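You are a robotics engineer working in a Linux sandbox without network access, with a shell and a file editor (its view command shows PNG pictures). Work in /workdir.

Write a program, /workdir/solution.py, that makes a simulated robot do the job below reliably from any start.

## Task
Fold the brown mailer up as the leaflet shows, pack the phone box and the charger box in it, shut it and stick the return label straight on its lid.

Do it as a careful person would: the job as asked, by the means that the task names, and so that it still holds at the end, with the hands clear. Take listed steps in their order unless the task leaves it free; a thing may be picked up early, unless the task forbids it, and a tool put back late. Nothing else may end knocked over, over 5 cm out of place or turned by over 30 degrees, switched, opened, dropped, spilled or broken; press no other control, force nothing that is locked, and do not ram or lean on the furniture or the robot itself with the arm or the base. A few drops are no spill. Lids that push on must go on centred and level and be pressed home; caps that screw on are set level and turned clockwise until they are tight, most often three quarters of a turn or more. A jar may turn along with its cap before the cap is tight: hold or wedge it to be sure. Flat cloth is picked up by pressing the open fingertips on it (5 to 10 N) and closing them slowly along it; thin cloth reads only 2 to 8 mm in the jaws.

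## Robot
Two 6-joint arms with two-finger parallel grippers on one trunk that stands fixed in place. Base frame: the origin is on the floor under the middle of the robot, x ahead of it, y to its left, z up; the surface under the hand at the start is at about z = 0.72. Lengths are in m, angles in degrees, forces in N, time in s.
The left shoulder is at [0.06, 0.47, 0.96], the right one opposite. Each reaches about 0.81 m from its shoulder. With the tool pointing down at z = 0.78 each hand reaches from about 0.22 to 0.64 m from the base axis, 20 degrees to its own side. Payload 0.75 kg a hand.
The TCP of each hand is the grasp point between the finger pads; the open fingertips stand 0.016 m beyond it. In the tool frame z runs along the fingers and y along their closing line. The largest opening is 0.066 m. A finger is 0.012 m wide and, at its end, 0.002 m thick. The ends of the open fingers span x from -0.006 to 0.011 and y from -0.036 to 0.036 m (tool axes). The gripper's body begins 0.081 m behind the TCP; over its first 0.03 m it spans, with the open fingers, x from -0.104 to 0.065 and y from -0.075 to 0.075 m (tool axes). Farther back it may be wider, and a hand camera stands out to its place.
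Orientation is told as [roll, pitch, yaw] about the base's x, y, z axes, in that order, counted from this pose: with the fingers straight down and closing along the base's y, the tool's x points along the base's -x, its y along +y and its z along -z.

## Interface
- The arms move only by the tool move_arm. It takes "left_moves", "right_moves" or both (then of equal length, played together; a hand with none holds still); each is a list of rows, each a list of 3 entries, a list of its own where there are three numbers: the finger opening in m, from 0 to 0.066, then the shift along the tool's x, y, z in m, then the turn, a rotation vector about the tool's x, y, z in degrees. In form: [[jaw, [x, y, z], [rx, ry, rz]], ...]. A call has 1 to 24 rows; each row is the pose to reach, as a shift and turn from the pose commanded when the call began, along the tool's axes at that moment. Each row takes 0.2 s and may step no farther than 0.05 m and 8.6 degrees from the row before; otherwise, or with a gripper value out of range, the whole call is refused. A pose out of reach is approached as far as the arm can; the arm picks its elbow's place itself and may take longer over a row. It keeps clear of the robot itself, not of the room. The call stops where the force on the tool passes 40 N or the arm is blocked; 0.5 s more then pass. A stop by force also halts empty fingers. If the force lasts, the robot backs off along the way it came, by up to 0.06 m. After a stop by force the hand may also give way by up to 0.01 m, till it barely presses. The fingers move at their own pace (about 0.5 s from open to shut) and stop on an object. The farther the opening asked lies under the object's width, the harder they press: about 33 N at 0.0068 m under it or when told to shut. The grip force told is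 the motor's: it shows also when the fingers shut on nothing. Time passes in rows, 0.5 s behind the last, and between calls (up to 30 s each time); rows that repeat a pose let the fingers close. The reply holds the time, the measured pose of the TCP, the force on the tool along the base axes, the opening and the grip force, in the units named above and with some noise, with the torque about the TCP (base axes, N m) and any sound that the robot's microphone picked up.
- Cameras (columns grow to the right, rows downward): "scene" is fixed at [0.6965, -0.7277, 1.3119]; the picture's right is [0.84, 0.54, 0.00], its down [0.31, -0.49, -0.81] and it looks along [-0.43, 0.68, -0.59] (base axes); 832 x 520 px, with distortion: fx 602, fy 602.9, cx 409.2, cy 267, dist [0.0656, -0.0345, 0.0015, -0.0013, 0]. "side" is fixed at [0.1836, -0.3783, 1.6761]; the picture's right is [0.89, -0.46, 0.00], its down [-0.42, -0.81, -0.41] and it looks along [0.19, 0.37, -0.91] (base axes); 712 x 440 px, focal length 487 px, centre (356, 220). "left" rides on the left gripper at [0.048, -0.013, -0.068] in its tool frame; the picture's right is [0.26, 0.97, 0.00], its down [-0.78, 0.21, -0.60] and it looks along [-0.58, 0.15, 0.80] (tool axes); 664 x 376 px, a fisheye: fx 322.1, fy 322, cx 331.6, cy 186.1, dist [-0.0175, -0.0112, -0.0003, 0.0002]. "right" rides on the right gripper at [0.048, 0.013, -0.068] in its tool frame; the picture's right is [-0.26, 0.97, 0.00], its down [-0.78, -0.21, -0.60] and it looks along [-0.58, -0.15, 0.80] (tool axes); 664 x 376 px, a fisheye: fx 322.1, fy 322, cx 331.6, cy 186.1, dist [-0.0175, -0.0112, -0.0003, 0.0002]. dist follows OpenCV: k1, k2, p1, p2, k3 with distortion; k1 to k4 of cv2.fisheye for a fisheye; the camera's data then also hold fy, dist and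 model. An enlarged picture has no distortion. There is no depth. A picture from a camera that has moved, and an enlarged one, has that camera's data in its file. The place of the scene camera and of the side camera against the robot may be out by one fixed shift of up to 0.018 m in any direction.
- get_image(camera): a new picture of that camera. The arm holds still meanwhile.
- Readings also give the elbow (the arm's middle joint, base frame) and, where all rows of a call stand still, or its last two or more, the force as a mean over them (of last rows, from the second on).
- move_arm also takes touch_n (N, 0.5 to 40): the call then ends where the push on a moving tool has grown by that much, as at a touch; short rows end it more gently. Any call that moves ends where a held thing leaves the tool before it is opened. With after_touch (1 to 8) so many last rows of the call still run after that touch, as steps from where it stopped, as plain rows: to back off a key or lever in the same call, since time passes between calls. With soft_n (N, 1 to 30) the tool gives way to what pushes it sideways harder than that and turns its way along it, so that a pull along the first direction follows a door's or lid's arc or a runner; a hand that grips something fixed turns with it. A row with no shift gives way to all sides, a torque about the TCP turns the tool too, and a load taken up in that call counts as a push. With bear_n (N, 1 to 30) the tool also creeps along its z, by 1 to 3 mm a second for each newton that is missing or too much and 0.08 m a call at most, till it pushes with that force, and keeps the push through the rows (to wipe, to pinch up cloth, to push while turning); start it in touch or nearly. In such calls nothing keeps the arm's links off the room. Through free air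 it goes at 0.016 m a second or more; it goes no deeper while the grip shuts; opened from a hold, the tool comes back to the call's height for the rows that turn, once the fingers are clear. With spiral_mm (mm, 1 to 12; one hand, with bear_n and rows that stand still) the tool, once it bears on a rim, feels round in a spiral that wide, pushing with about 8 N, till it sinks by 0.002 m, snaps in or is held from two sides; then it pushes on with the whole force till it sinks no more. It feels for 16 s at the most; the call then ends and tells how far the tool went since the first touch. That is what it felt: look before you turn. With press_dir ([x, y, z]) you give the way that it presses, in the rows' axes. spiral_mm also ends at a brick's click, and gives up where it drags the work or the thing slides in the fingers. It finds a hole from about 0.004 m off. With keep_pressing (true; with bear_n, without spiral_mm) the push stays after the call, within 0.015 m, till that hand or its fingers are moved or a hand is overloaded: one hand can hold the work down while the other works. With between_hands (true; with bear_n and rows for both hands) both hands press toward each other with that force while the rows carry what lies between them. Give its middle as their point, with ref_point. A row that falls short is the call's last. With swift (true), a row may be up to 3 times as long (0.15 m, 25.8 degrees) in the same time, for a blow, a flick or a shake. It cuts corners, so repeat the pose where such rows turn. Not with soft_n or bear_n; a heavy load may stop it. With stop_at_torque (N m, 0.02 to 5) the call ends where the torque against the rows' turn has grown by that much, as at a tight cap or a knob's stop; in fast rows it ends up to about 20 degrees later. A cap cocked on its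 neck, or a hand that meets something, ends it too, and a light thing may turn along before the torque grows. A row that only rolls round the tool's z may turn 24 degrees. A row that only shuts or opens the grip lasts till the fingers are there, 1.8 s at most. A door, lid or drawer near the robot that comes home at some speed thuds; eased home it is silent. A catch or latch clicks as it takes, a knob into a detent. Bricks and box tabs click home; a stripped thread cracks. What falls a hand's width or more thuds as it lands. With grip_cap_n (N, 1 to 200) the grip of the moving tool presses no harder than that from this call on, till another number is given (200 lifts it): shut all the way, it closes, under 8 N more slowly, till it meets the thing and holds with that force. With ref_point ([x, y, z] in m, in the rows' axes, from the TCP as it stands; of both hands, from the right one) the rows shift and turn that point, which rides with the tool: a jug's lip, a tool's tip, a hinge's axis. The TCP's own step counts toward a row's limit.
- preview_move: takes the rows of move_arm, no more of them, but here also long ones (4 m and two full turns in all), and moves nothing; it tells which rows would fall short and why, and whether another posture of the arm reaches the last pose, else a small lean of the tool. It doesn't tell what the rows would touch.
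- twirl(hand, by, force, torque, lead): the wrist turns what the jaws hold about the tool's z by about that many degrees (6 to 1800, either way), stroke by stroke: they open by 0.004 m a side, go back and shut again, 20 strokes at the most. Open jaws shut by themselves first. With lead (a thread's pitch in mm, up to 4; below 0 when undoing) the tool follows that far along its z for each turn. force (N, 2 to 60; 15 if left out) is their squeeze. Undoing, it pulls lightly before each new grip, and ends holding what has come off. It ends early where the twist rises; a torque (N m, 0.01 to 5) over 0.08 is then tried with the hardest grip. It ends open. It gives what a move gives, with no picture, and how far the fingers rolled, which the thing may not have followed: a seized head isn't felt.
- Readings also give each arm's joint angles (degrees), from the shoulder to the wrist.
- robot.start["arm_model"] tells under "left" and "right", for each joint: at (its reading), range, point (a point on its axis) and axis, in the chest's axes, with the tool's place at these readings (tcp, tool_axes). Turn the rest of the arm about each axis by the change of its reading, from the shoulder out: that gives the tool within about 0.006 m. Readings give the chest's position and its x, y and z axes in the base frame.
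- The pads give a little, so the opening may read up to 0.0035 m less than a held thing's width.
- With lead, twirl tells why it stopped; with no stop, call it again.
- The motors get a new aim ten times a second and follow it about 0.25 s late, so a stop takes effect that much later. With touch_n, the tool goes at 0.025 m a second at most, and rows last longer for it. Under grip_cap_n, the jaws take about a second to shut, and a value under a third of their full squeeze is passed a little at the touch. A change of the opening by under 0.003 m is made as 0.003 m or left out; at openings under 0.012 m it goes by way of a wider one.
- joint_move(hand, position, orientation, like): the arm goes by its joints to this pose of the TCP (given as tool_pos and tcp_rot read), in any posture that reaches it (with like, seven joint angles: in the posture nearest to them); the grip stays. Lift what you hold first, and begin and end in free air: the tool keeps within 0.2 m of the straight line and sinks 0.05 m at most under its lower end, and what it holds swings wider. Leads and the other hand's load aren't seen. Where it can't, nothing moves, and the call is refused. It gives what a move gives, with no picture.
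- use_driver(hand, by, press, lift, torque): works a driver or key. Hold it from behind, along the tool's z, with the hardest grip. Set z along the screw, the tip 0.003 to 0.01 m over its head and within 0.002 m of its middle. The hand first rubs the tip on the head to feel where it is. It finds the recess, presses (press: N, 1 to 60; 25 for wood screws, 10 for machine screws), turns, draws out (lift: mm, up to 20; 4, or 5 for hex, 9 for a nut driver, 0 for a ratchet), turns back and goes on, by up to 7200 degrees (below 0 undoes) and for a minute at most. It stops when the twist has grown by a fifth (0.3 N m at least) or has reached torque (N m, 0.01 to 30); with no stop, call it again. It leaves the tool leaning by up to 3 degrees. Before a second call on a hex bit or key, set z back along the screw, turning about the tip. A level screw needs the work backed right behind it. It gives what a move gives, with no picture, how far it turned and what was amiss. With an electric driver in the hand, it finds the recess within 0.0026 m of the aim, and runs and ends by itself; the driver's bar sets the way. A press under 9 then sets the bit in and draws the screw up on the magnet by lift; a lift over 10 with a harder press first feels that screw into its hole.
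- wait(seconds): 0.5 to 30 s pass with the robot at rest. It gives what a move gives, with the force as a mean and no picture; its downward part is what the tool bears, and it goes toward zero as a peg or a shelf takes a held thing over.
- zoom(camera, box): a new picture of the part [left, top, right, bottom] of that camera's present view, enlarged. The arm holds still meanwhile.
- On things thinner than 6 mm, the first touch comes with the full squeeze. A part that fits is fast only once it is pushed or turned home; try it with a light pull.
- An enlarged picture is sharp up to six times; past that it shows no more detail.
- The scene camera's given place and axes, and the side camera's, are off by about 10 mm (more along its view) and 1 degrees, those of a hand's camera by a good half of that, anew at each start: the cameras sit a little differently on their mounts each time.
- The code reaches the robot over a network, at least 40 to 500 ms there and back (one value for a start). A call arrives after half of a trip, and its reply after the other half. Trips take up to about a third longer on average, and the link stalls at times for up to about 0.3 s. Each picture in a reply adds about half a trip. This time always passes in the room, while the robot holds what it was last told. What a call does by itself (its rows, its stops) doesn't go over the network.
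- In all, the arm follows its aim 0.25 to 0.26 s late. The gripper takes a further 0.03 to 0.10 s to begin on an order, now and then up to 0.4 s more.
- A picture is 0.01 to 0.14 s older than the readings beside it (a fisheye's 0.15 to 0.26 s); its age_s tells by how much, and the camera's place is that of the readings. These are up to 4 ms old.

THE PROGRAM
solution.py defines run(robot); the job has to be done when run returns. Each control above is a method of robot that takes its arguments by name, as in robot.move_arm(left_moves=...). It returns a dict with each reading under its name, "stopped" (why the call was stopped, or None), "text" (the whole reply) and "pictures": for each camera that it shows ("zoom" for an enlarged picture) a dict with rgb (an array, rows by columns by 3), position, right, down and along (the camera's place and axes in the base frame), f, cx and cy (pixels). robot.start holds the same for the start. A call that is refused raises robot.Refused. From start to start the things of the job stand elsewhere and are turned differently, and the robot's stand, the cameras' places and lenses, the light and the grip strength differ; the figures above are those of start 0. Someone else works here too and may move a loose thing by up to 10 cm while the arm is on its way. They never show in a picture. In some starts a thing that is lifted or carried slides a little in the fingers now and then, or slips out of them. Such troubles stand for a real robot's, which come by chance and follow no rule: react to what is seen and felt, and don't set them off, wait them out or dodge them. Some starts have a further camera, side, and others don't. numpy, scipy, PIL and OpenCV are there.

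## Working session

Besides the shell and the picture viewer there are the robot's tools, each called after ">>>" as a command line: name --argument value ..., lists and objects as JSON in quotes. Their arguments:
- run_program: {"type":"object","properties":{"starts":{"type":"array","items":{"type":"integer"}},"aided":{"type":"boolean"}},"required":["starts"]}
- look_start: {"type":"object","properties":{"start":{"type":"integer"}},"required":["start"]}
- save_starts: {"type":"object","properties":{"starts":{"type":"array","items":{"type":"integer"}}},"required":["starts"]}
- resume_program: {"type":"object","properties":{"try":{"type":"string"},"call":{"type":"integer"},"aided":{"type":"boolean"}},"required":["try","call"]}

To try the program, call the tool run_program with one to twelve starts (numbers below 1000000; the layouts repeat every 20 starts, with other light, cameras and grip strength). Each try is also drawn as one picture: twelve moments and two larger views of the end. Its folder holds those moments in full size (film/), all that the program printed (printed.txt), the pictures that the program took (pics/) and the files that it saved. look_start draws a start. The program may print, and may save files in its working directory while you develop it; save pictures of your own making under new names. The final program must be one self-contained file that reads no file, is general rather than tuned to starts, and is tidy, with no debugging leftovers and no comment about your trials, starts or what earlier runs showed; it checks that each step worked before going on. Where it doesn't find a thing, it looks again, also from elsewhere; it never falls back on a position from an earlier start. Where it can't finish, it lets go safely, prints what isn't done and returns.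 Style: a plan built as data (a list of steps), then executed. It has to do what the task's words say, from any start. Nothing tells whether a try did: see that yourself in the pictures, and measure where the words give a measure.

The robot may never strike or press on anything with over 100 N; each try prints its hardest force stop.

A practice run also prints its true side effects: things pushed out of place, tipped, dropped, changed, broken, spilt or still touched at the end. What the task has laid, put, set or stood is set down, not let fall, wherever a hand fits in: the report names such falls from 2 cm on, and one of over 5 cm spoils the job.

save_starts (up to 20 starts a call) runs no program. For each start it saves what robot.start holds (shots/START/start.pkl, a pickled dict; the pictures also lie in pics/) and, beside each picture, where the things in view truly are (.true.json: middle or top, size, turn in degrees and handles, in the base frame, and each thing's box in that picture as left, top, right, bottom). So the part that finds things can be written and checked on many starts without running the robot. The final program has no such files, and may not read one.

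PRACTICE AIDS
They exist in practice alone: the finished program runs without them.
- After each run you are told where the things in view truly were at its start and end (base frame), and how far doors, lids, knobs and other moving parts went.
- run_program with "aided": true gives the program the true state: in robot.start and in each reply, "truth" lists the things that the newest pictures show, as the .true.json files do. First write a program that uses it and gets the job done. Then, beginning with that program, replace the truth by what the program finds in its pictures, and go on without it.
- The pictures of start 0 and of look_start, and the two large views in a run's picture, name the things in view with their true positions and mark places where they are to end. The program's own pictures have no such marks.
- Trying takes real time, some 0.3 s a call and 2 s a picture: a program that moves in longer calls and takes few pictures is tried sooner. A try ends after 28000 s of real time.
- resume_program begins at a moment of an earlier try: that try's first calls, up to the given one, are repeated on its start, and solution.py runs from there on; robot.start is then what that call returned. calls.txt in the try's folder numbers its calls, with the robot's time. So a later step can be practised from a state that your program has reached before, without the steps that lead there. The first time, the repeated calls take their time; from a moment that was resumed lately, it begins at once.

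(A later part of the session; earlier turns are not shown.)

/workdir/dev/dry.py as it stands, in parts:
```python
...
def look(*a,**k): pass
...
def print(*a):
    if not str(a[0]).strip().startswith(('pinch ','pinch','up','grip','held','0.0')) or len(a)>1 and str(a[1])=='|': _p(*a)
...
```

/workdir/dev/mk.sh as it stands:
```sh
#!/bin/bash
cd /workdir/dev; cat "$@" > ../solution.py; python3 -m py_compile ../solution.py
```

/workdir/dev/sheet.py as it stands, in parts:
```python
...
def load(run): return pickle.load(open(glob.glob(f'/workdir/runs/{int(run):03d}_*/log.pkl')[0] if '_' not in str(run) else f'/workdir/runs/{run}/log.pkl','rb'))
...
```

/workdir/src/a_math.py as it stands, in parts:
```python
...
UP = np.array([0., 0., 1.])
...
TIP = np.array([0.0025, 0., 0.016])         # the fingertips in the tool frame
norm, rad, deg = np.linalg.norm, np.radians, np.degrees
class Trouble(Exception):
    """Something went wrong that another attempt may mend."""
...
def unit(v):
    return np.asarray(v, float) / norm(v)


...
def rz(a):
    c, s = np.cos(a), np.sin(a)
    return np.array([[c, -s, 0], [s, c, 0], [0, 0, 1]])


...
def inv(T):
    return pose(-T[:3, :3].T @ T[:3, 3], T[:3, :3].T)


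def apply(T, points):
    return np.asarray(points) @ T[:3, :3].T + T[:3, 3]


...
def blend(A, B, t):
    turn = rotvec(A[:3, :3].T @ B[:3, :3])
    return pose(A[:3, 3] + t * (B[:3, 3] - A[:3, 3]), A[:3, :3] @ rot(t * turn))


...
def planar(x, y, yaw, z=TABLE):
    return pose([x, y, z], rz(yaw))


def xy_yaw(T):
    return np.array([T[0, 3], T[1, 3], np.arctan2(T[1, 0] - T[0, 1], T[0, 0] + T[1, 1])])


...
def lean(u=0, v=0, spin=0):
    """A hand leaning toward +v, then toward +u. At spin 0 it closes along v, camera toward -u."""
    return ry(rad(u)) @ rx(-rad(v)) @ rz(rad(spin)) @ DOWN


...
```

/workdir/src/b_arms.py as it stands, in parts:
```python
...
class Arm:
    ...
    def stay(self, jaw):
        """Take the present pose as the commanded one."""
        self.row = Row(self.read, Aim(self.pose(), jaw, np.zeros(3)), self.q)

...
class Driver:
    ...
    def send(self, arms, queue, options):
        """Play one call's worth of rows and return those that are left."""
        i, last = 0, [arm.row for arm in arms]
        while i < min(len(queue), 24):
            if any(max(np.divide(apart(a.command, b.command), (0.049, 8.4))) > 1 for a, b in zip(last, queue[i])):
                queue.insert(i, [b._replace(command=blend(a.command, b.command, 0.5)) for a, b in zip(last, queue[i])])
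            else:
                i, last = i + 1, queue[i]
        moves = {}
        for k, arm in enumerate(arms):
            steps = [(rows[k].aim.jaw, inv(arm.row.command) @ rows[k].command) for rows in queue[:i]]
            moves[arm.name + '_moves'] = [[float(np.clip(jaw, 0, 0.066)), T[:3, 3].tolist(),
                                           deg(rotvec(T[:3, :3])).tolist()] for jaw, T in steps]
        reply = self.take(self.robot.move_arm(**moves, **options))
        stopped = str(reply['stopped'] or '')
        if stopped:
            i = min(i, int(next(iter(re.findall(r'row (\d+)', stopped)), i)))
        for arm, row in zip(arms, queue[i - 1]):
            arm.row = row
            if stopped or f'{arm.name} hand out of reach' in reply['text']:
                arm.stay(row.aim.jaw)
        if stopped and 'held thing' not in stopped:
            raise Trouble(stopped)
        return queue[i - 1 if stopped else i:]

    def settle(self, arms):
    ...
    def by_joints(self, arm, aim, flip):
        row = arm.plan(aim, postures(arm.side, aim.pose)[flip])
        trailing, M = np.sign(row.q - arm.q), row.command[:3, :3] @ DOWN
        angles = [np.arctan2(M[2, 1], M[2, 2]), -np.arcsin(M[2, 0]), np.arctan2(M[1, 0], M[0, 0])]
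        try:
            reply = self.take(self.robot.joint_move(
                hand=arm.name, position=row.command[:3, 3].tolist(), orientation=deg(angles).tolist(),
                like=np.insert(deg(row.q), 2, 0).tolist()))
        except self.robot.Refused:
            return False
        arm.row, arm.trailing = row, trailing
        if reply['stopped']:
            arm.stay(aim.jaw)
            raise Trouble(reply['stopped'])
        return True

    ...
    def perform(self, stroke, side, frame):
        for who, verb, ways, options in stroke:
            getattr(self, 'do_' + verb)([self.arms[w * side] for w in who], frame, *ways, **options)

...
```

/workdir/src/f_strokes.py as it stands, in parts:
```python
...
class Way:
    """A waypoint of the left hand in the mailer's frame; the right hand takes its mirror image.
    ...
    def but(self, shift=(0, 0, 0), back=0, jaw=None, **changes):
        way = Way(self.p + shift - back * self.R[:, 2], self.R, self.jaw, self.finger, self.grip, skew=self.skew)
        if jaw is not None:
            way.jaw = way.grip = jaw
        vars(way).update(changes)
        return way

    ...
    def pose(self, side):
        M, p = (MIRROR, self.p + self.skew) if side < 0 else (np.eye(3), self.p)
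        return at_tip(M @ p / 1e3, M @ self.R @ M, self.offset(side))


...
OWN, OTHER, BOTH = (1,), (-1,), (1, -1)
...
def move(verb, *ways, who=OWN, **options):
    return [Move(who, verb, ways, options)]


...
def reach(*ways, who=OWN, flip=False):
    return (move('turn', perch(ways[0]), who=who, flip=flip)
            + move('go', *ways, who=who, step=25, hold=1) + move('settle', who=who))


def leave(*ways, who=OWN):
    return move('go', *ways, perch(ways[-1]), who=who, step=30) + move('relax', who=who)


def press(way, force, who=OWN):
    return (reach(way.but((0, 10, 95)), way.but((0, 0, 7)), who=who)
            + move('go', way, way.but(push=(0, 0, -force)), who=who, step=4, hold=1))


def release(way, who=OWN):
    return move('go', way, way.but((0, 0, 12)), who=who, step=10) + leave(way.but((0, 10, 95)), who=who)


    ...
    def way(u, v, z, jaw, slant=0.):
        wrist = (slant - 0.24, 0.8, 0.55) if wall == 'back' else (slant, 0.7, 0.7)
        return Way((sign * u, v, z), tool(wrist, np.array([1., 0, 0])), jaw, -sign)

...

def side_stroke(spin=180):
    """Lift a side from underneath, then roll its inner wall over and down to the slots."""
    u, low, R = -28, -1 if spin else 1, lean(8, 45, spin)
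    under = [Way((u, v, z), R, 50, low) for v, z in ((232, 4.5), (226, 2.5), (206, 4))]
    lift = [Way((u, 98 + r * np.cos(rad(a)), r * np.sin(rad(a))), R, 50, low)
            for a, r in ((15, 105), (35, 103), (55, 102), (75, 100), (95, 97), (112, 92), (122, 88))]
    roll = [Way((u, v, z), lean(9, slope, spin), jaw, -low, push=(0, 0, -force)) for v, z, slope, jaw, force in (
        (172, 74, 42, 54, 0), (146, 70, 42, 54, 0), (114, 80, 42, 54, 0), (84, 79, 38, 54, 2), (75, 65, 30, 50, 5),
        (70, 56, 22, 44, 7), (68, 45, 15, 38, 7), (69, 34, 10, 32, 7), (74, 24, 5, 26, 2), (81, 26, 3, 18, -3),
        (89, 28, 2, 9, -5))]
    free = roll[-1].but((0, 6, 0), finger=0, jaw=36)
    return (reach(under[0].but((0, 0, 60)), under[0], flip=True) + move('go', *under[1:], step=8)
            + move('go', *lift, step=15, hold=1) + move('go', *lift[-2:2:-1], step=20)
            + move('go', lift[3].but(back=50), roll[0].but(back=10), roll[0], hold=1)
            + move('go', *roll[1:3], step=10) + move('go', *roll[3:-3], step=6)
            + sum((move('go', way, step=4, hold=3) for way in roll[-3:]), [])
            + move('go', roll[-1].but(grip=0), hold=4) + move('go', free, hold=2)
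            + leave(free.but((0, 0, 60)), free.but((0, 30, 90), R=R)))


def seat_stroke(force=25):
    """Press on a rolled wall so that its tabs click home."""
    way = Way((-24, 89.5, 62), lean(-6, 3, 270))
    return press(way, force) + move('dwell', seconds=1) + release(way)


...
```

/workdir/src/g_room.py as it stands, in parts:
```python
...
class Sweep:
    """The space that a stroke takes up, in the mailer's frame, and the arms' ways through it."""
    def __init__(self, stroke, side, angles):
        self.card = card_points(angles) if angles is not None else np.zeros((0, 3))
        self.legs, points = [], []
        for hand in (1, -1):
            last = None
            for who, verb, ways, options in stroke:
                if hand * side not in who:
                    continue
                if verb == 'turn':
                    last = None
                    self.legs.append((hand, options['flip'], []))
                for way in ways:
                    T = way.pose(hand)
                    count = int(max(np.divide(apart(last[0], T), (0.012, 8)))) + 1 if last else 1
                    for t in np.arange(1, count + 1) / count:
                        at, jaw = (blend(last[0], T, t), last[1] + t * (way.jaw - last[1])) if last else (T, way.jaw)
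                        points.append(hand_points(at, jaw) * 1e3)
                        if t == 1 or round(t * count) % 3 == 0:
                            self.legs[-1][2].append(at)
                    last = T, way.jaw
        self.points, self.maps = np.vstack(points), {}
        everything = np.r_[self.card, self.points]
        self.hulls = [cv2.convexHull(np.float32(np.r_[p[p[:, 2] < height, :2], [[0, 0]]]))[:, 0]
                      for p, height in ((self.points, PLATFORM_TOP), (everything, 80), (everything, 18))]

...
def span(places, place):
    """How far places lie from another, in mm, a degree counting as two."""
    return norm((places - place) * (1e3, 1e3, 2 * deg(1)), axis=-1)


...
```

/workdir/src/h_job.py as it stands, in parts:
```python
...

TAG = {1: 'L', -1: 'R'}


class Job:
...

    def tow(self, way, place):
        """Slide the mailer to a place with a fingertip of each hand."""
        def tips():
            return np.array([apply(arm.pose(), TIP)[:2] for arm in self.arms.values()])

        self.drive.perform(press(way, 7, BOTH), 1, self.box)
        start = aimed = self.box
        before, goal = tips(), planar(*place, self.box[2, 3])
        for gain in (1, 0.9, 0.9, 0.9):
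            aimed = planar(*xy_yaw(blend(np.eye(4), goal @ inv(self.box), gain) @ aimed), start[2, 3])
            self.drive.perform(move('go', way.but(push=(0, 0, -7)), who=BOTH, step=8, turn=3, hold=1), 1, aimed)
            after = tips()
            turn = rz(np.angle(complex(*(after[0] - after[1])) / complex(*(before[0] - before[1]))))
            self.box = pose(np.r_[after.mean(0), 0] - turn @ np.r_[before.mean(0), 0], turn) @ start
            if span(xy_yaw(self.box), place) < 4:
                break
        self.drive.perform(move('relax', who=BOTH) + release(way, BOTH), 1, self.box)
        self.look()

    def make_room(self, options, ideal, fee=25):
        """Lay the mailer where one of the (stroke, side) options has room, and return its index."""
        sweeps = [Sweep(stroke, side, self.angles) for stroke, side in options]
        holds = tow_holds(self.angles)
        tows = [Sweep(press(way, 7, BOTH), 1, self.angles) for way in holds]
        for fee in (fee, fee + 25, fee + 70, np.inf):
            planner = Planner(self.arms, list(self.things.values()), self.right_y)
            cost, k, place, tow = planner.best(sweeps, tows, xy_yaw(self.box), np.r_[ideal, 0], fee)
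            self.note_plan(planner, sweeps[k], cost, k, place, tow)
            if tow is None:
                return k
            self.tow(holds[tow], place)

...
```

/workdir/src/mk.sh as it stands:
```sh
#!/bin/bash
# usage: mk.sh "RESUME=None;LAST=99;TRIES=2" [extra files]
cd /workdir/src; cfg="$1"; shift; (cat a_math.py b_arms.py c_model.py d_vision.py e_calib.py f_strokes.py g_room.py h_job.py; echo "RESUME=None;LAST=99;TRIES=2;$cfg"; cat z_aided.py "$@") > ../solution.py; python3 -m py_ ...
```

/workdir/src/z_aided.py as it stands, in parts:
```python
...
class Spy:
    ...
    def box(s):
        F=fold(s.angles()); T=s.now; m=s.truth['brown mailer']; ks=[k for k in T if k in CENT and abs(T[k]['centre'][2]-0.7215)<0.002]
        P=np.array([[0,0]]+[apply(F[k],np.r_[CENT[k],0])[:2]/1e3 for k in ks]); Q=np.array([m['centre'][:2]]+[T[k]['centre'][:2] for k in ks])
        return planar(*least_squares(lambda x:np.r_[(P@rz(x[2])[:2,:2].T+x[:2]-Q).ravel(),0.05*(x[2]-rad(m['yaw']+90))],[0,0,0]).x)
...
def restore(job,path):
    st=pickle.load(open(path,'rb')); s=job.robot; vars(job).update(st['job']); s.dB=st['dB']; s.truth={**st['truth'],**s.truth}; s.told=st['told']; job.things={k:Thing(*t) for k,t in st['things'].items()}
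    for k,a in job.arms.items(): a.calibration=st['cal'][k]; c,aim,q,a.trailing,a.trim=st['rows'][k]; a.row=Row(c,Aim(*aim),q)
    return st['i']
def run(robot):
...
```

>>> resume_program --try "061_start0" --call 46 --aided true

```text
start 0: the program ran to its end; ended at 186 s after 91 calls; force stops 1, the hardest at 40 N; side effects: none; picture: runs/063_start0/film.png
truly, at the start (base frame, m): brown mailer middle [0.232, -0.017, 0.721], turned -86.0 degrees; phone box middle [0.59, 0.134, 0.729], turned -25.0 degrees; brown mailer inside top [0.236, -0.017, 0.723], turned -86.0 degrees; charger box middle [0.458, 0.197, 0.729], turned -1.0 degrees; return label middle [0.398, -0.395, 0.795], turned -94.0 degrees; brown mailer right back ear middle [0.324, -0.131, 0.721], turned to 0.0 degrees (shut 90.0, open 0.0); brown mailer right lid wing middle [0.41, -0.114, 0.721], turned to 0.0 degrees (shut 90.0, open 0.0); brown mailer left lid wing middle [0.396, 0.102, 0.721], turned to 0.0 degrees (shut 90.0, open 0.0); brown mailer left back ear middle [0.309, 0.108, 0.721], turned to 0.0 degrees (shut 90.0, open 0.0); brown mailer right wall top middle [0.242, -0.178, 0.721], turned to 0.0 degrees (shut 90.0, open 0.0); brown mailer right inner wall middle [0.244, -0.21, 0.721], turned to 0.0 degrees (shut 90.0, open 0.0); brown mailer right outer wall middle [0.24, -0.145, 0.721], turned to -0.0 degrees (shut 90.0, open 0.0); brown mailer lid middle [0.402, -0.006, 0.721], turned to -0.0 degrees (shut 90.0, open 0.0); brown mailer back wall middle [0.318, -0.011, 0.721], turned to -0.0 degrees (shut 90.0, open 0.0); brown mailer left wall top middle [0.221, 0.144, 0.721], turned to 0.0 degrees (shut 90.0, open 0.0); brown mailer left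 outer wall middle [0.224, 0.111, 0.721], turned to -0.0 degrees (shut 90.0, open 0.0)
truly, at the end (base frame, m): brown mailer middle [0.256, 0.005, 0.722], turned -96.0 degrees; phone box middle [0.59, 0.134, 0.729], turned -25.0 degrees; brown mailer inside top [0.26, 0.005, 0.723], turned -96.0 degrees; charger box middle [0.458, 0.197, 0.729], turned -1.0 degrees; return label middle [0.398, -0.395, 0.795], turned -94.0 degrees; brown mailer right back ear middle [0.328, -0.123, 0.722], turned to 1.0 degrees (shut 90.0, open 0.0); brown mailer left back ear middle [0.353, 0.115, 0.722], turned to 0.4 degrees (shut 90.0, open 0.0); brown mailer back wall middle [0.342, -0.004, 0.721], turned to -0.0 degrees (shut 90.0, open 0.0); brown mailer left outer wall middle [0.269, 0.132, 0.722], turned to 0.0 degrees (shut 90.0, open 0.0); brown mailer right lid wing middle [0.415, -0.121, 0.722], turned to 0.9 degrees (shut 90.0, open 0.0); brown mailer right outer wall middle [0.243, -0.122, 0.722], turned to 0.0 degrees (shut 90.0, open 0.0); brown mailer left wall top middle [0.273, 0.165, 0.722], turned to 0.0 degrees (shut 90.0, open 0.0); brown mailer right wall top middle [0.239, -0.155, 0.722], turned to 0.1 degrees (shut 90.0, open 0.0); brown mailer lid middle [0.425, -0.013, 0.722], turned to 0.0 degrees (shut 90.0, open 0.0); brown mailer left lid wing middle [0.437, 0.095, 0.722], turned to 0.4 degrees (shut 90.0, open 0.0); brown mailer right inner wall middle [0.236, -0.187, 0.722], turned to 0.0 degrees (shut 90.0, open 0.0)
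truly, parts that move: brown mailer right back ear turns from 90 (shut) to 0 (open) degrees: 0 at the start, 0 to 1 on the way, 1 at the end; brown mailer right lid wing turns from 90 (shut) to 0 (open) degrees: 0 at the start, 0 to 0.9 on the way, 0.9 at the end; brown mailer left lid wing turns from 90 (shut) to 0 (open) degrees: 0 at the start, 0 to 0.4 on the way, 0.4 at the end; brown mailer left back ear turns from 90 (shut) to 0 (open) degrees: 0 at the start, 0 to 0.4 on the way, 0.4 at the end; brown mailer right wall top turns from 90 (shut) to 0 (open) degrees: 0 at the start, 0 to 0.1 on the way, 0.1 at the end; brown mailer right inner wall turns from 90 (shut) to 0 (open) degrees: 0 at the start, 0 to 0 on the way, 0 at the end; brown mailer right outer wall turns from 90 (shut) to 0 (open) degrees: -0 at the start, -0 to 0.1 on the way, 0 at the end; brown mailer lid turns from 90 (shut) to 0 (open) degrees: -0 at the start, -0 to 0.1 on the way, 0 at the end
1 raise the front wall @1
  plan 34 opt0 [0.315 0.03 ] -16 tow=0 gap 22 margin 8 lee 16
   ! 79 row 7 (right hand):  at 40 N 
8 7 16 [ 4 -3  1] [-1  0  0] [-49. -52.] 15.0
8 7 16 [ 5 -3  2] [6 4 3] [7. 5.] -2.0
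4 7 16 [-8  4 11] [-8 -7 15] [-5. -5.] 2.0
4 7 16 [ 5 -1  3] [4 2 2] [10.  8.] -4.0
8 4 16 [-7  2  6] [-6 -4  7] [-9. -8.] 4.0
8 4 16 [ 5 -3  0] [5 4 2] [22. 20.] -9.0
4 4 16 [-5  4  6] [-5 -3  9] [-6. -4.] 2.0
4 4 16 [ 4 -3  0] [6 4 0] [16. 15.] -8.0
8 4 6 [-8  5  7] [-7 -7  8] [ -7. -10.] 3.0
8 4 6 [ 4 -3  0] [ 2  3 -2] [26. 22.] -11.0
4 2 10 [-6  3  4] [-5 -5  2] [ -9. -11.] 3.0
4 2 10 [ 2 -2 -2] [ 4  4 -2] [26. 20.] -10.0
RuntimeError() [('run', 1423), ('raise_wall', 1225), ('make_room', 1203), ('tow', 1458)]
real 84
```

```bash
cd /workdir/src; python3 - <<'E'
s=open('h_job.py').read()
i=s.index("    def tow(self"); j=s.index("    def make_room(")
s=s[:i]+'''    def tow(self, way, place):
        """Slide the mailer to a place with a fingertip of each hand."""
        def tips():
            return np.array([apply(arm.pose(), TIP) * (1, 1, 0) for arm in self.arms.values()])

        def aims(frame, drags):
            return {arm: [aim._replace(push=drag - TOW_FORCE * UP)] for arm, drag in zip(self.arms.values(), drags)
                    for aim in [self.drive.aim(arm, frame, way)]}

        self.drive.perform(press(way, TOW_FORCE, BOTH), 1, self.box)
        start = aimed = self.box
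        before, goal = tips(), planar(*place, self.box[2, 3])
        drags = [0.6 * TOW_FORCE * unit(shift) for shift in apply(goal @ inv(start), before) - before]
        self.drive.move(aims(start, drags))
        for gain in (1, 0.9, 0.9):
            aimed = planar(*xy_yaw(blend(np.eye(4), goal @ inv(self.box), gain) @ aimed), start[2, 3])
            self.drive.move(aims(aimed, drags), step=4, turn=1.5, hold=1)
            after = tips()
            turn = rz(np.angle(complex(*(after[0] - after[1])[:2]) / complex(*(before[0] - before[1])[:2])))
            self.box = pose(after.mean(0) - turn @ before.mean(0), turn) @ start
            if span(xy_yaw(self.box), place) < 5:
                break
        self.drive.perform(move('relax', who=BOTH) + release(way, BOTH), 1, self.box)
        self.look()

'''+s[j:]
s=s.replace("TAG = {1: 'L', -1: 'R'}","TAG = {1: 'L', -1: 'R'}\nTOW_FORCE = 6")
s=s.replace("Sweep(press(way, 7, BOTH)","Sweep(press(way, TOW_FORCE, BOTH)")
open('h_job.py','w').write(s)
E
cat > ../dev/calls.py <<'E'
import sys,pickle,glob,numpy as np
C=pickle.load(open(glob.glob(f'/workdir/runs/{sys.argv[1]}*/calls.pkl')[0],'rb')); lo,hi=map(float,sys.argv[2:4])
for n,name,tag,kw,r in C:
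    if lo<=r['time']<=hi:
        who=''.join(k[0]+str(len(v)) for k,v in kw.items() if k.endswith('moves')) or name[0]+kw.get('hand',' ')[0]
        print(n,f"{r['time']:.0f}",who,*[f"{h[0]}{(np.array(r[h+'_tool_pos'])*1e3-[0,0,720]).round().astype(int)}F{np.round(r[h+'_contact_force']).astype(int)}w{r[h+'_gripper_width']*1e3:.0f}/{r[h+'_grasp_force']:.0f}" for h in('left','right')],(r['stopped'] or '')[11:45])
E
./mk.sh "RESUME=('061_start4',6);LAST=7;TRIES=2"
```

```text
(no output)
```

>>> resume_program --try "061_start4" --call 375 --aided true

```text
start 4: the program ran to its end; ended at 1009 s after 113 calls; force stops 3, the hardest at 46 N; side effects: none; picture: runs/064_start4/film.png
truly, at the start (base frame, m): brown mailer middle [0.294, 0.004, 0.721], turned -84.0 degrees; phone box middle [0.471, 0.245, 0.729], turned 47.0 degrees; brown mailer inside top [0.298, 0.004, 0.723], turned -84.0 degrees; charger box middle [0.588, 0.176, 0.729], turned 5.0 degrees; return label middle [0.452, -0.274, 0.795], turned -110.0 degrees; brown mailer right outer wall middle [0.307, -0.124, 0.721], turned to -0.0 degrees (shut 90.0, open 0.0); brown mailer right wall top middle [0.31, -0.157, 0.721], turned to 0.0 degrees (shut 90.0, open 0.0); brown mailer right back ear middle [0.39, -0.107, 0.721], turned to 0.0 degrees (shut 90.0, open 0.0); brown mailer right inner wall middle [0.314, -0.189, 0.721], turned to 0.0 degrees (shut 90.0, open 0.0); brown mailer right front ear middle [0.222, -0.124, 0.721], turned to -0.0 degrees (shut 90.0, open 0.0); brown mailer left back ear middle [0.367, 0.131, 0.721], turned to 0.0 degrees (shut 90.0, open 0.0); brown mailer left lid wing middle [0.454, 0.129, 0.721], turned to 0.0 degrees (shut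 90.0, open 0.0); brown mailer back wall middle [0.38, 0.012, 0.721], turned to -0.0 degrees (shut 90.0, open 0.0); brown mailer right lid wing middle [0.476, -0.088, 0.721], turned to 0.0 degrees (shut 90.0, open 0.0); brown mailer left inner wall middle [0.275, 0.196, 0.721], turned to 0.0 degrees (shut 90.0, open 0.0); brown mailer left wall top middle [0.278, 0.164, 0.721], turned to 0.0 degrees (shut 90.0, open 0.0)
truly, at the end (base frame, m): brown mailer middle [0.321, 0.115, 0.721], turned -91.0 degrees; phone box middle [0.473, 0.244, 0.729], turned 49.0 degrees; brown mailer inside top [0.325, 0.115, 0.723], turned -91.0 degrees; charger box middle [0.588, 0.176, 0.729], turned 5.0 degrees; return label middle [0.452, -0.274, 0.795], turned -110.0 degrees; brown mailer left inner wall middle [0.322, 0.232, 0.794], turned to 66.1 degrees (shut 90.0, open 0.0); brown mailer left wall top middle [0.323, 0.252, 0.77], turned to 19.4 degrees (shut 90.0, open 0.0); brown mailer left lid wing middle [0.409, 0.222, 0.832], turned to -1.1 degrees (shut 90.0, open 0.0); brown mailer left outer wall middle [0.322, 0.232, 0.744], turned to 50.4 degrees (shut 90.0, open 0.0); brown mailer left back ear middle [0.362, 0.213, 0.755], turned to 82.4 degrees (shut 90.0, open 0.0); brown mailer left front ear middle [0.287, 0.211, 0.752], turned to 89.0 degrees (shut 90.0, open 0.0); brown mailer right inner wall middle [0.318, -0.077, 0.728], turned to 12.5 degrees (shut 90.0, open 0.0); brown mailer right lid wing middle [0.405, 0.005, 0.832], turned to -0.6 degrees (shut 90.0, open 0.0); brown mailer right wall top middle [0.318, -0.046, 0.722], turned to 0.4 degrees (shut 90.0, open 0.0); brown mailer right outer wall middle [0.319, -0.013, 0.722], turned to 0.1 degrees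 (shut 90.0, open 0.0); brown mailer right back ear middle [0.359, 0.019, 0.755], turned to 89.6 degrees (shut 90.0, open 0.0)
truly, parts that move: brown mailer right outer wall turns from 90 (shut) to 0 (open) degrees: -0 at the start, -0.2 to 0.7 on the way, 0.1 at the end; brown mailer right wall top turns from 90 (shut) to 0 (open) degrees: 0 at the start, -0.5 to 6.1 on the way, 0.4 at the end; brown mailer right back ear turns from 90 (shut) to 0 (open) degrees: 0 at the start, -9.1 to 159.5 on the way, 89.6 at the end; brown mailer right inner wall turns from 90 (shut) to 0 (open) degrees: 0 at the start, -0.5 to 34.7 on the way, 12.5 at the end; brown mailer right front ear turns from 90 (shut) to 0 (open) degrees: -0 at the start, -12.7 to 167 on the way, 89.9 at the end; brown mailer left back ear turns from 90 (shut) to 0 (open) degrees: 0 at the start, -41.6 to 154.6 on the way, 82.4 at the end; brown mailer left lid wing turns from 90 (shut) to 0 (open) degrees: 0 at the start, -1.1 to 7.3 on the way, -1.1 at the end; brown mailer back wall turns from 90 (shut) to 0 (open) degrees: -0 at the start, -0 to 145.1 on the way, 75.7 at the end
6 fold the left ears in @1
  plan 49 opt0 [0.32 0.14] 0 tow=0 gap 24 margin 9 lee 9
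  835s  | moved [  7. -16.] 1.0
  plan 34 opt0 [0.324 0.128] -1 tow=None gap 12 margin 12 lee 9
   ! 851 right hand out of reach: row 8 (row 8: the arm would meet the robot's body; short by 0.009 m and 1.0 degrees)
  889s back=85 front_earL=90 back_earL=82 | moved [ -3. -10.] -1.0
7 roll the left side over @49
  plan 14 opt0 [0.321 0.118] -2 tow=None gap 38 margin 8 lee 9
   ! 904 right hand out of reach: row 6 (row 6: the arm would meet the robot's body; short by 0.008 m and 1.0 degrees)
   ! 926 row 4 (left hand): the held thing left the tool
   ! 930 row 4 (left hand): the held thing left the tool
  950s outerL=51 topL=47 innerL=65 | moved [ 2. -3.] 0.0
  TROUBLE the inner wall has not stayed down [('roll_side', 1258)]
  953s  | moved [-0.  0.] -0.0
  plan 14 opt0 [0.322 0.115] -2 tow=None gap 38 margin 10 lee 9
   ! 969 right hand out of reach: row 6 (row 6: the arm would meet the robot's body; short by 0.008 m and 1.0 degrees)
   ! 991 row 14 (left hand):  at 46 N 
  TROUBLE stopped in row 14 (left hand): the force on the tool passed  [('roll_side', 1256), ('work', 1213)]
  1008s back=76 topL=19 | moved [ 2. -3.] 0.0
FAILED roll the left side over
real 128
```

```bash
cd /workdir/dev; python3 calls.py 064 835 995 | cut -c1-150
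```

```text
24 837 l1 l[321 334 183]F[-2  2 -1]w3/0 r[ 306 -161  187]F[ 2  4 -2]w66/0 
25 841 jl l[328 345 152]F[ 1 -1  0]w3/0 r[ 305 -162  187]F[ 4  4 -1]w66/0 
26 842 r1 l[327 345 152]F[ 2 -1  0]w3/0 r[ 308 -165  188]F[1 4 0]w0/26 
27 844 jr l[327 345 152]F[0 0 0]w3/0 r[302 -68 172]F[1 0 2]w0/26 
28 847 r12 l[326 345 152]F[ 0 -1  0]w3/0 r[305 101  30]F[-3 -8  2]w0/26 
29 848 r2 l[326 345 152]F[0 0 1]w3/0 r[304 103  30]F[-3 -7  2]w0/25 
30 851 r9 l[326 345 152]F[ 0 -1  1]w3/0 r[303 103  21]F[ 0  1 17]w0/26 
31 853 l9 l[435 283  35]F[-3  1  3]w3/0 r[303 103  21]F[ 0  1 18]w0/26 
32 858 l19 l[399 235  28]F[-4 13  9]w17/4 r[303 101  21]F[ 0 -1 22]w0/26 
33 860 l6 l[374 249  35]F[-2  0 -4]w46/0 r[303 101  21]F[ 0  1 21]w0/26 
34 862 l7 l[320 344 151]F[ 3  0 -3]w46/0 r[303 101  21]F[ 1  0 22]w0/26 
35 863 l1 l[318 344 153]F[ 3 -1  0]w5/0 r[303 101  21]F[ 1  0 22]w0/26 
36 865 jl l[325 340 153]F[-3  0  0]w5/0 r[303 101  21]F[ 1  0 22]w0/26 
37 867 l8 l[251 282  34]F[-2  1  3]w5/0 r[303 101  21]F[-1  0 22]w0/26 
38 868 l2 l[250 281  37]F[ 1 -1 -4]w5/0 r[303 101  21]F[ 0  0 21]w0/25 
39 873 l17 l[279 214  30]F[2 1 0]w11/1 r[303 101  21]F[ 0  0 21]w0/25 
40 875 l6 l[292 242  38]F[ 2 -2 -4]w46/0 r[303 101  21]F[ 0 -1 21]w0/26 
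41 877 l7 l[324 341 156]F[-1  0 -3]w46/0 r[303 101  21]F[ 0 -1 22]w0/26 
42 879 r3 l[324 341 157]F[ 0 -2 -4]w46/0 r[301  96  22]F[3 7 5]w0/25 
43 881 r9 l[325 342 158]F[-1  0 -3]w46/0 r[297 -72 145]F[ 3  4 -1]w0/26 
44 883 l1 l[325 342 158]F[ 1  0 -2]w66/0 r[297 -72 145]F[ 3  5 -2]w0/26 
45 886 jl l[324 335 183]F[ 1  0 -2]w66/0 r[297 -72 145]F[ 2  4 -1]w0/25 
46 887 r1 l[324 335 183]F[-1  1 -3]w66/0 r[297 -75 144]F[ 2  4 -2]w66/0 
47 889 jr l[324 335 184]F[ 1  0 -2]w66/0 r[ 313 -164  183]F[ 0  0 -3]w66/0 
50 892 l1 l[323 332 187]F[ 1  0 -2]w50/0 r[ 313 -164  184]F[ 1  1 -3]w66/0 
51 895 jl l[329 331 155]F[1 0 2]w50/0 r[ 314 -164  185]F[ 2  2 -2]w66/0 
52 897 r1 l[328 332 155]F[ 1 -1  1]w50/0 r[ 319 -164  189]F[ 1  1 -3]w0/25 
53 898 jr l[328 332 155]F[-1 -1  1]w50/0 r[298 -74 177]F[1 0 2]w0/25 
54 902 r12 l[328 332 154]F[ 0 -1  1]w50/0 r[300  92  29]F[-3 -7  2]w0/25 
55 904 r8 l[327 332 154]F[ 0 -1  2]w50/0 r[299  92  21]F[-2 -2 15]w0/25 
56 906 l7 l[310 353  29]F[-3  0  2]w50/0 r[299  92  21]F[-1 -2 14]w0/25 
57 908 l4 l[312 329  30]F[ 2  2 -3]w50/1 r[299  92  21]F[-1 -2 14]w0/25 
58 912 l19 l[311 171 103]F[-3  3  4]w50/0 r[299  92  21]F[ 0 -3 14]w0/25 
59 914 l5 l[311 243 125]F[ 3 -1 -3]w50/0 r[299  92  21]F[-1 -2 14]w0/25 
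60 916 l8 l[304 331  64]F[1 0 2]w53/0 r[299  92  21]F[-1 -1 15]w0/25 
61 918 l7 l[306 273  71]F[-1  2 -4]w53/0 r[299  92  21]F[-1 -2 14]w0/24 
62 922 l14 l[304 210  44]F[-2  1  3]w32/1 r[299  92  21]F[ 0  0 14]w0/25 
63 924 l6 l[305 205  39]F[-2  1  2]w26/1 r[299  92  21]F[-1 -2 16]w0/25 
64 926 l5 l[305 208  41]F[0 1 1]w16/2 r[299  92  21]F[-1 -4  3]w0/24 row 4 (left hand): the held thing 
65 927 l2 l[306 207  43]F[ 1  2 -6]w17/3 r[300  91  22]F[-2 -4  5]w0/24 
66 930 l4 l[311 205  54]F[ 0 -1 -2]w8/31 r[301  92  24]F[-2 -3  1]w0/25 row 4 (left hand): the held thing 
67 931 l1 l[310 205  54]F[ 0  1 -4]w8/31 r[301  91  24]F[-2 -4  1]w0/25 
68 933 l6 l[310 206  54]F[0 0 0]w8/33 r[301  92  24]F[-1 -4  2]w0/25 
69 935 l3 l[312 205  54]F[ 1 -1  0]w36/0 r[301  92  24]F[-1 -3  1]w0/24 
70 938 l12 l[326 331 158]F[-2  0 -3]w36/0 r[301  92  24]F[-2 -2  0]w0/25 
71 939 r3 l[325 332 159]F[ 0 -1 -3]w36/0 r[303  98  49]F[ 3  8 -2]w0/25 
72 942 r9 l[326 332 159]F[ 0 -1 -3]w36/0 r[300 -73 177]F[ 3  5 -2]w0/25 
73 943 l1 l[326 332 159]F[ 0 -1 -2]w66/0 r[299 -74 176]F[ 3  4 -1]w0/25 
74 946 jl l[325 336 182]F[ 1  1 -3]w66/0 r[299 -74 176]F[ 2  5 -2]w0/24 
75 948 r1 l[324 336 183]F[-1  0 -3]w66/0 r[299 -76 176]F[ 3  2 -1]w66/0 
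76 950 jr l[324 336 183]F[ 0  0 -2]w66/0 r[ 305 -164  183]F[ 0  0 -3]w66/0 
81 952 jl l[324 335 184]F[ 0  1 -3]w66/0 r[ 306 -164  184]F[ 0 -1 -2]w66/0 
82 953 jr l[325 335 184]F[-1  1 -2]w66/0 r[ 310 -161  190]F[-2 -1 -2]w66/0 
85 956 l1 l[325 332 187]F[ 1  0 -2]w50/0 r[ 312 -160  190]F[-1  0 -1]w66/0 
86 959 jl l[330 328 155]F[1 0 1]w50/0 r[ 312 -160  191]F[-1 -1 -1]w66/0 
87 961 r1 l[328 329 154]F[-2 -1  2]w50/0 r[ 315 -163  187]F[-3 -2  0]w0/26 
88 963 jr l[328 329 154]F[ 0 -2  2]w50/0 r[299 -76 172]F[0 0 2]w0/26 
89 966 r12 l[328 329 154]F[ 0 -1  1]w50/0 r[302  88  30]F[-3 -7  3]w0/26 
90 967 r2 l[328 329 154]F[0 0 1]w50/0 r[302  90  29]F[-2 -8  2]w0/26 
91 969 r8 l[328 329 154]F[-1 -2  0]w50/0 r[302  90  21]F[-1 -2 15]w0/26 
92 971 l7 l[310 350  27]F[-2  0  3]w50/0 r[302  90  21]F[ 0 -2 16]w0/25 
93 972 l2 l[311 350  30]F[ 2  0 -5]w50/0 r[302  90  21]F[ 0 -2 15]w0/26 
94 974 l2 l[309 348  28]F[-3  1  2]w50/0 r[302  90  21]F[ 0 -2 16]w0/25 
95 975 l2 l[311 350  30]F[ 0 -1 -2]w50/0 r[302  90  21]F[-1 -2 15]w0/26 
96 976 l4 l[313 324  30]F[ 3  0 -3]w50/0 r[302  90  21]F[ 0 -1 15]w0/26 
97 981 l19 l[310 168 104]F[-3  2  3]w50/0 r[302  90  21]F[-1 -1 15]w0/26 
98 983 l5 l[311 239 124]F[ 3 -2 -2]w50/0 r[302  90  21]F[ 0 -2 15]w0/26 
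99 985 l8 l[302 330  64]F[1 0 2]w53/0 r[302  90  21]F[ 1 -1 16]w0/26 
100 987 l7 l[306 269  72]F[-1  1 -3]w53/0 r[302  90  21]F[ 1 -2 16]w0/25 
101 991 l14 l[308 199  67]F[ 2 -1  1]w51/1 r[302  90  21]F[-2 -4  3]w0/26 row 14 (left hand): the force on t
104 993 l3 l[310 198  74]F[-1  1 -3]w50/0 r[302  90  22]F[ 0 -2  1]w0/26 
```

```bash
cd /workdir/src; head -3 ../runs/064_start4/calls.txt; sed -n 48,50p ../runs/064_start4/calls.txt; wc -l ../runs/064_start4/calls.txt; python3 - <<'E'
def sub(f,a,b):
    s=open(f).read(); assert a in s,(f,a); open(f,'w').write(s.replace(a,b))
sub('b_arms.py','''            if stopped or f'{arm.name} hand out of reach' in reply['text']:
                arm.stay(row.aim.jaw)
        if stopped and 'held thing' not in stopped:
            raise Trouble(stopped)
        return queue[i - 1 if stopped else i:]
''','''            if f'{arm.name} hand out of reach' in reply['text']:
                arm.stay(row.aim.jaw)
        if not stopped:
            return queue[i:]
        pressing = [(arm, arm.row) for arm in self.arms.values() if arm not in arms and arm.row.aim.push.any()]
        self.halt(stopped)
        for arm, row in pressing:
            self.send([arm], [[row]], {})
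        return queue[i - 1:]

    def halt(self, reason):
        """After a stop both arms stand where they are. Only a grip that slid off is harmless."""
        for arm in self.arms.values():
            arm.stay(arm.row.aim.jaw)
        if 'held thing' not in reason:
            raise Trouble(reason)
''')
sub('b_arms.py','''            arm.stay(aim.jaw)
            raise Trouble(reply['stopped'])
        return True''','''            self.halt(reply['stopped'])
        return not reply['stopped']''')
sub('g_room.py',"                    T = way.pose(hand)\n","                    T = pose(UP * way.push[2] / 1e3) @ way.pose(hand)\n")
E
./mk.sh "RESUME=('064',7);LAST=7;TRIES=1;TRACE=lambda s,arms,ways,o:2*(arms[0].side==1 and ways[-1].p[1]<125 and ways[-1].p[2]<90 and ways[-1].p[0]==-28 and len(ways)<7)"
```

```text
1 1.2 s wait
2 3.7 s joint_move
3 7.3 s move_arm
48 81.0 s joint_move
49 82.5 s move_arm
50 83.9 s joint_move
488 ../runs/064_start4/calls.txt
```

```bash
cd /workdir/src; sed -i "s/,t=s.t)$/,t=s.t,n=s.n)/; s/    return st\['i'\]/    s.n+=st.get('n',N0); return st['i']/" z_aided.py; sed -i 's/RESUME=None;LAST=99/N0=0;RESUME=None;LAST=99/g' mk.sh; ./mk.sh "N0=424;RESUME=('064',7);LAST=7;TRIES=1;TRACE=lambda s,arms,ways,o:2*(arms[0].side==1 and ways[-1].p[1]<125 and ways[-1].p[2]<90 and ways[-1].p[0]==-28 and len(ways)<7)"; grep -c "n=s.n" z_aided.py
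```

```text
1
```

>>> resume_program --try "064_start4" --call 424 --aided true

```text
start 4: the program ran to its end; ended at 967 s after 64 calls; force stops 0; side effects: none; picture: runs/065_start4/film.png
truly, at the start (base frame, m): brown mailer middle [0.294, 0.004, 0.721], turned -84.0 degrees; phone box middle [0.471, 0.245, 0.729], turned 47.0 degrees; brown mailer inside top [0.298, 0.004, 0.723], turned -84.0 degrees; charger box middle [0.588, 0.176, 0.729], turned 5.0 degrees; return label middle [0.452, -0.274, 0.795], turned -110.0 degrees; brown mailer right outer wall middle [0.307, -0.124, 0.721], turned to -0.0 degrees (shut 90.0, open 0.0); brown mailer right wall top middle [0.31, -0.157, 0.721], turned to 0.0 degrees (shut 90.0, open 0.0); brown mailer right back ear middle [0.39, -0.107, 0.721], turned to 0.0 degrees (shut 90.0, open 0.0); brown mailer right inner wall middle [0.314, -0.189, 0.721], turned to 0.0 degrees (shut 90.0, open 0.0); brown mailer right front ear middle [0.222, -0.124, 0.721], turned to -0.0 degrees (shut 90.0, open 0.0); brown mailer left back ear middle [0.367, 0.131, 0.721], turned to 0.0 degrees (shut 90.0, open 0.0); brown mailer left lid wing middle [0.454, 0.129, 0.721], turned to 0.0 degrees (shut 90.0, open 0.0); brown mailer back wall middle [0.38, 0.012, 0.721], turned to -0.0 degrees (shut 90.0, open 0.0); brown mailer right lid wing middle [0.476, -0.088, 0.721], turned to 0.0 degrees (shut 90.0, open 0.0); brown mailer left inner wall middle [0.275, 0.196, 0.721], turned to 0.0 degrees (shut 90.0, open 0.0); brown mailer left wall top middle [0.278, 0.164, 0.721], turned to 0.0 degrees (shut 90.0, open 0.0)
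truly, at the end (base frame, m): brown mailer middle [0.321, 0.123, 0.721], turned -93.0 degrees; phone box middle [0.473, 0.244, 0.729], turned 49.0 degrees; brown mailer inside top [0.325, 0.123, 0.723], turned -93.0 degrees; charger box middle [0.588, 0.176, 0.729], turned 5.0 degrees; return label middle [0.452, -0.274, 0.795], turned -110.0 degrees; brown mailer left lid wing middle [0.396, 0.228, 0.836], turned to -0.9 degrees (shut 90.0, open 0.0); brown mailer left wall top middle [0.328, 0.257, 0.771], turned to 53.3 degrees (shut 90.0, open 0.0); brown mailer left inner wall middle [0.326, 0.228, 0.781], turned to 61.7 degrees (shut 90.0, open 0.0); brown mailer left outer wall middle [0.327, 0.24, 0.745], turned to 51.1 degrees (shut 90.0, open 0.0); brown mailer left back ear middle [0.361, 0.219, 0.752], turned to 82.5 degrees (shut 90.0, open 0.0); brown mailer left front ear middle [0.291, 0.22, 0.752], turned to 87.9 degrees (shut 90.0, open 0.0); brown mailer right inner wall middle [0.31, -0.069, 0.729], turned to 12.5 degrees (shut 90.0, open 0.0); brown mailer right lid wing middle [0.384, 0.011, 0.836], turned to -0.6 degrees (shut 90.0, open 0.0); brown mailer tuck flap middle [0.399, 0.119, 0.915], turned to -0.0 degrees (shut 90.0, open 0.0); brown mailer right wall top middle [0.312, -0.038, 0.722], turned to 0.4 degrees (shut 90.0, open 0.0); brown mailer lid middle [0.39, 0.119, 0.835], turned to -0.2 degrees (shut 90.0, open 0.0)
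truly, parts that move: brown mailer right outer wall turns from 90 (shut) to 0 (open) degrees: -0 at the start, -0 to 2 on the way, 0.6 at the end; brown mailer right wall top turns from 90 (shut) to 0 (open) degrees: 0 at the start, 0 to 0.5 on the way, 0.4 at the end; brown mailer right back ear turns from 90 (shut) to 0 (open) degrees: 0 at the start, 0 to 89.9 on the way, 89.7 at the end; brown mailer right inner wall turns from 90 (shut) to 0 (open) degrees: 0 at the start, 0 to 12.5 on the way, 12.5 at the end; brown mailer right front ear turns from 90 (shut) to 0 (open) degrees: -0 at the start, -0 to 90.4 on the way, 90 at the end; brown mailer left back ear turns from 90 (shut) to 0 (open) degrees: 0 at the start, -9.9 to 154.6 on the way, 82.5 at the end; brown mailer left lid wing turns from 90 (shut) to 0 (open) degrees: 0 at the start, -1 to 0 on the way, -0.9 at the end; brown mailer back wall turns from 90 (shut) to 0 (open) degrees: -0 at the start, -0 to 86 on the way, 83.8 at the end
7 roll the left side over @425
  plan 14 opt0 [0.321 0.118] -2 tow=None gap 38 margin 6 lee 9
   ! 904 right hand out of reach: row 6 (row 6: the arm would meet the robot's body; short by 0.008 m and 1.0 degrees)
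#0 [-28 146  70] l d[ 0  1 -1] F[-2  1  2] w53 box[0 0]-0 outerR=0 topR=0 back_earR=90 innerR=12 front_earR=90 back_earL=82 wingL=-1 back=83 wingR=-1 innerL=15 topL=21 outerL=46 front=84 front_earL=90 lid=-0 tuck=-0
#1 [-28 114  80] l d[1 2 1] F[ 0  1 -2] w53 box[0 0]-0 back_earL=85 outerL=70
#2 [-28  84  79] l d[ 1  2 -1] F[-1  2 -2] w53 box[0 0]-0 back_earL=90 topL=27 outerL=90
#3 [-28  75  65] l d[ 1  3 -3] F[-3  2  6] w50 box[0 0]-0 innerL=30 topL=74
#4 [-28  70  56] l d[ 0  4 -4] F[-2  1  6] w45 box[0 0]-0 innerL=36 topL=90
#5 [-28  68  45] l d[-1  3 -3] F[-2  1  5] w38 box[0 0]-0 innerL=46 topL=92 outerL=88
#6 [-28  69  34] l d[-1  2 -4] F[-2  1  3] w32 box[0 0]-0 innerL=59
#7 [-28  74  24] l d[ 0 -2  0] F[-1  0  2] w26 box[0 0]-0 innerL=64
   ! 938 row 5 (left hand): the held thing left the tool
#8 [-28  81  26] l d[ 0 -1  0] F[-1  3 -6] w17 box[0 0]-0 innerL=90 topL=79
#9 [-28  89  28] l d[ 4 -3  5] F[ 1  2 -6] w10 box[ 2 -1]-1 innerL=109 topL=70
#10 [-28  89  28] l d[ 5 -2  6] F[ 0  1 -4] w9 box[ 3 -1]-1 
#11 [-28  95  28] l d[ 5 -5  6] F[ 0 -2 -2] w36 box[ 4 -1]-1 innerL=83 topL=66
  962s front_earL=88 outerL=51 topL=53 innerL=62 | moved [3. 3.] -2.0
  TROUBLE the inner wall has not stayed down [('roll_side', 1268)]
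  966s  | moved [-0.  0.] -0.0
FAILED roll the left side over
real 62
```

```bash
cd /workdir/src; python3 - <<'E'
s=open('f_strokes.py').read()
i=s.index("def side_stroke("); j=s.index("def seat_stroke(")
s=s[:i]+'''# The rolling fingertip (v, z), the hand's lean, the opening, and the force outward and downward.
ROLL_KEYS = ((172, 74, 42, 54, 0, 0), (146, 70, 42, 54, 0, 0), (114, 80, 42, 54, 0, 0), (84, 79, 38, 54, 0, 2),
             (75, 65, 30, 50, 0, 5), (70, 56, 22, 44, 0, 7), (68, 45, 15, 38, 0, 7), (68, 34, 10, 32, 0, 7),
             (71, 22, 2, 30, 1, 2), (79, 19, -4, 26, 3, -2), (89, 18, -7, 23, 4, -1), (90, 13, -7, 23, 3, 4))


def side_stroke():
    """Lift a side from underneath, then roll its inner wall over and down to the slots."""
    u, R = -28, lean(8, 45, 180)
    under = [Way((u, v, z), R, 50, -1) for v, z in ((232, 4.5), (226, 2.5), (206, 4))]
    lift = [Way((u, 98 + r * np.cos(rad(a)), r * np.sin(rad(a))), R, 50, -1)
            for a, r in ((15, 105), (35, 103), (55, 102), (75, 100), (95, 97), (112, 92), (122, 88))]
    roll = [Way((u, v, z), lean(9, slope, 180), jaw, 1, push=(0, out, -down))
            for v, z, slope, jaw, out, down in ROLL_KEYS]
    free = roll[-1].but((0, -12, 0), jaw=42, R=lean(9, 0, 180))
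    return (reach(under[0].but((0, 0, 60)), under[0], flip=True) + move('go', *under[1:], step=5)
            + move('go', *lift, step=15, hold=1) + move('go', *lift[-2:2:-1], step=20)
            + move('go', lift[3].but(back=50), roll[0].but(back=10), roll[0], hold=1)
            + move('go', *roll[1:3], step=10) + move('go', *roll[3:-4], step=6)
            + sum((move('go', way, step=4, hold=3) for way in roll[-4:]), []) + move('go', free, step=4, hold=2)
            + leave(free.but((0, 0, 75)), free.but((0, 40, 105), R=R)))


'''+s[j:]
open('f_strokes.py','w').write(s)
E
./mk.sh "N0=424;RESUME=('064',7);LAST=8;TRIES=1;TRACE=lambda s,arms,ways,o:2*(ways[-1].p[1]<92 and ways[-1].p[2]<30 and ways[-1].p[0]==-28 and len(ways)<7)"
```

```text
(no output)
```

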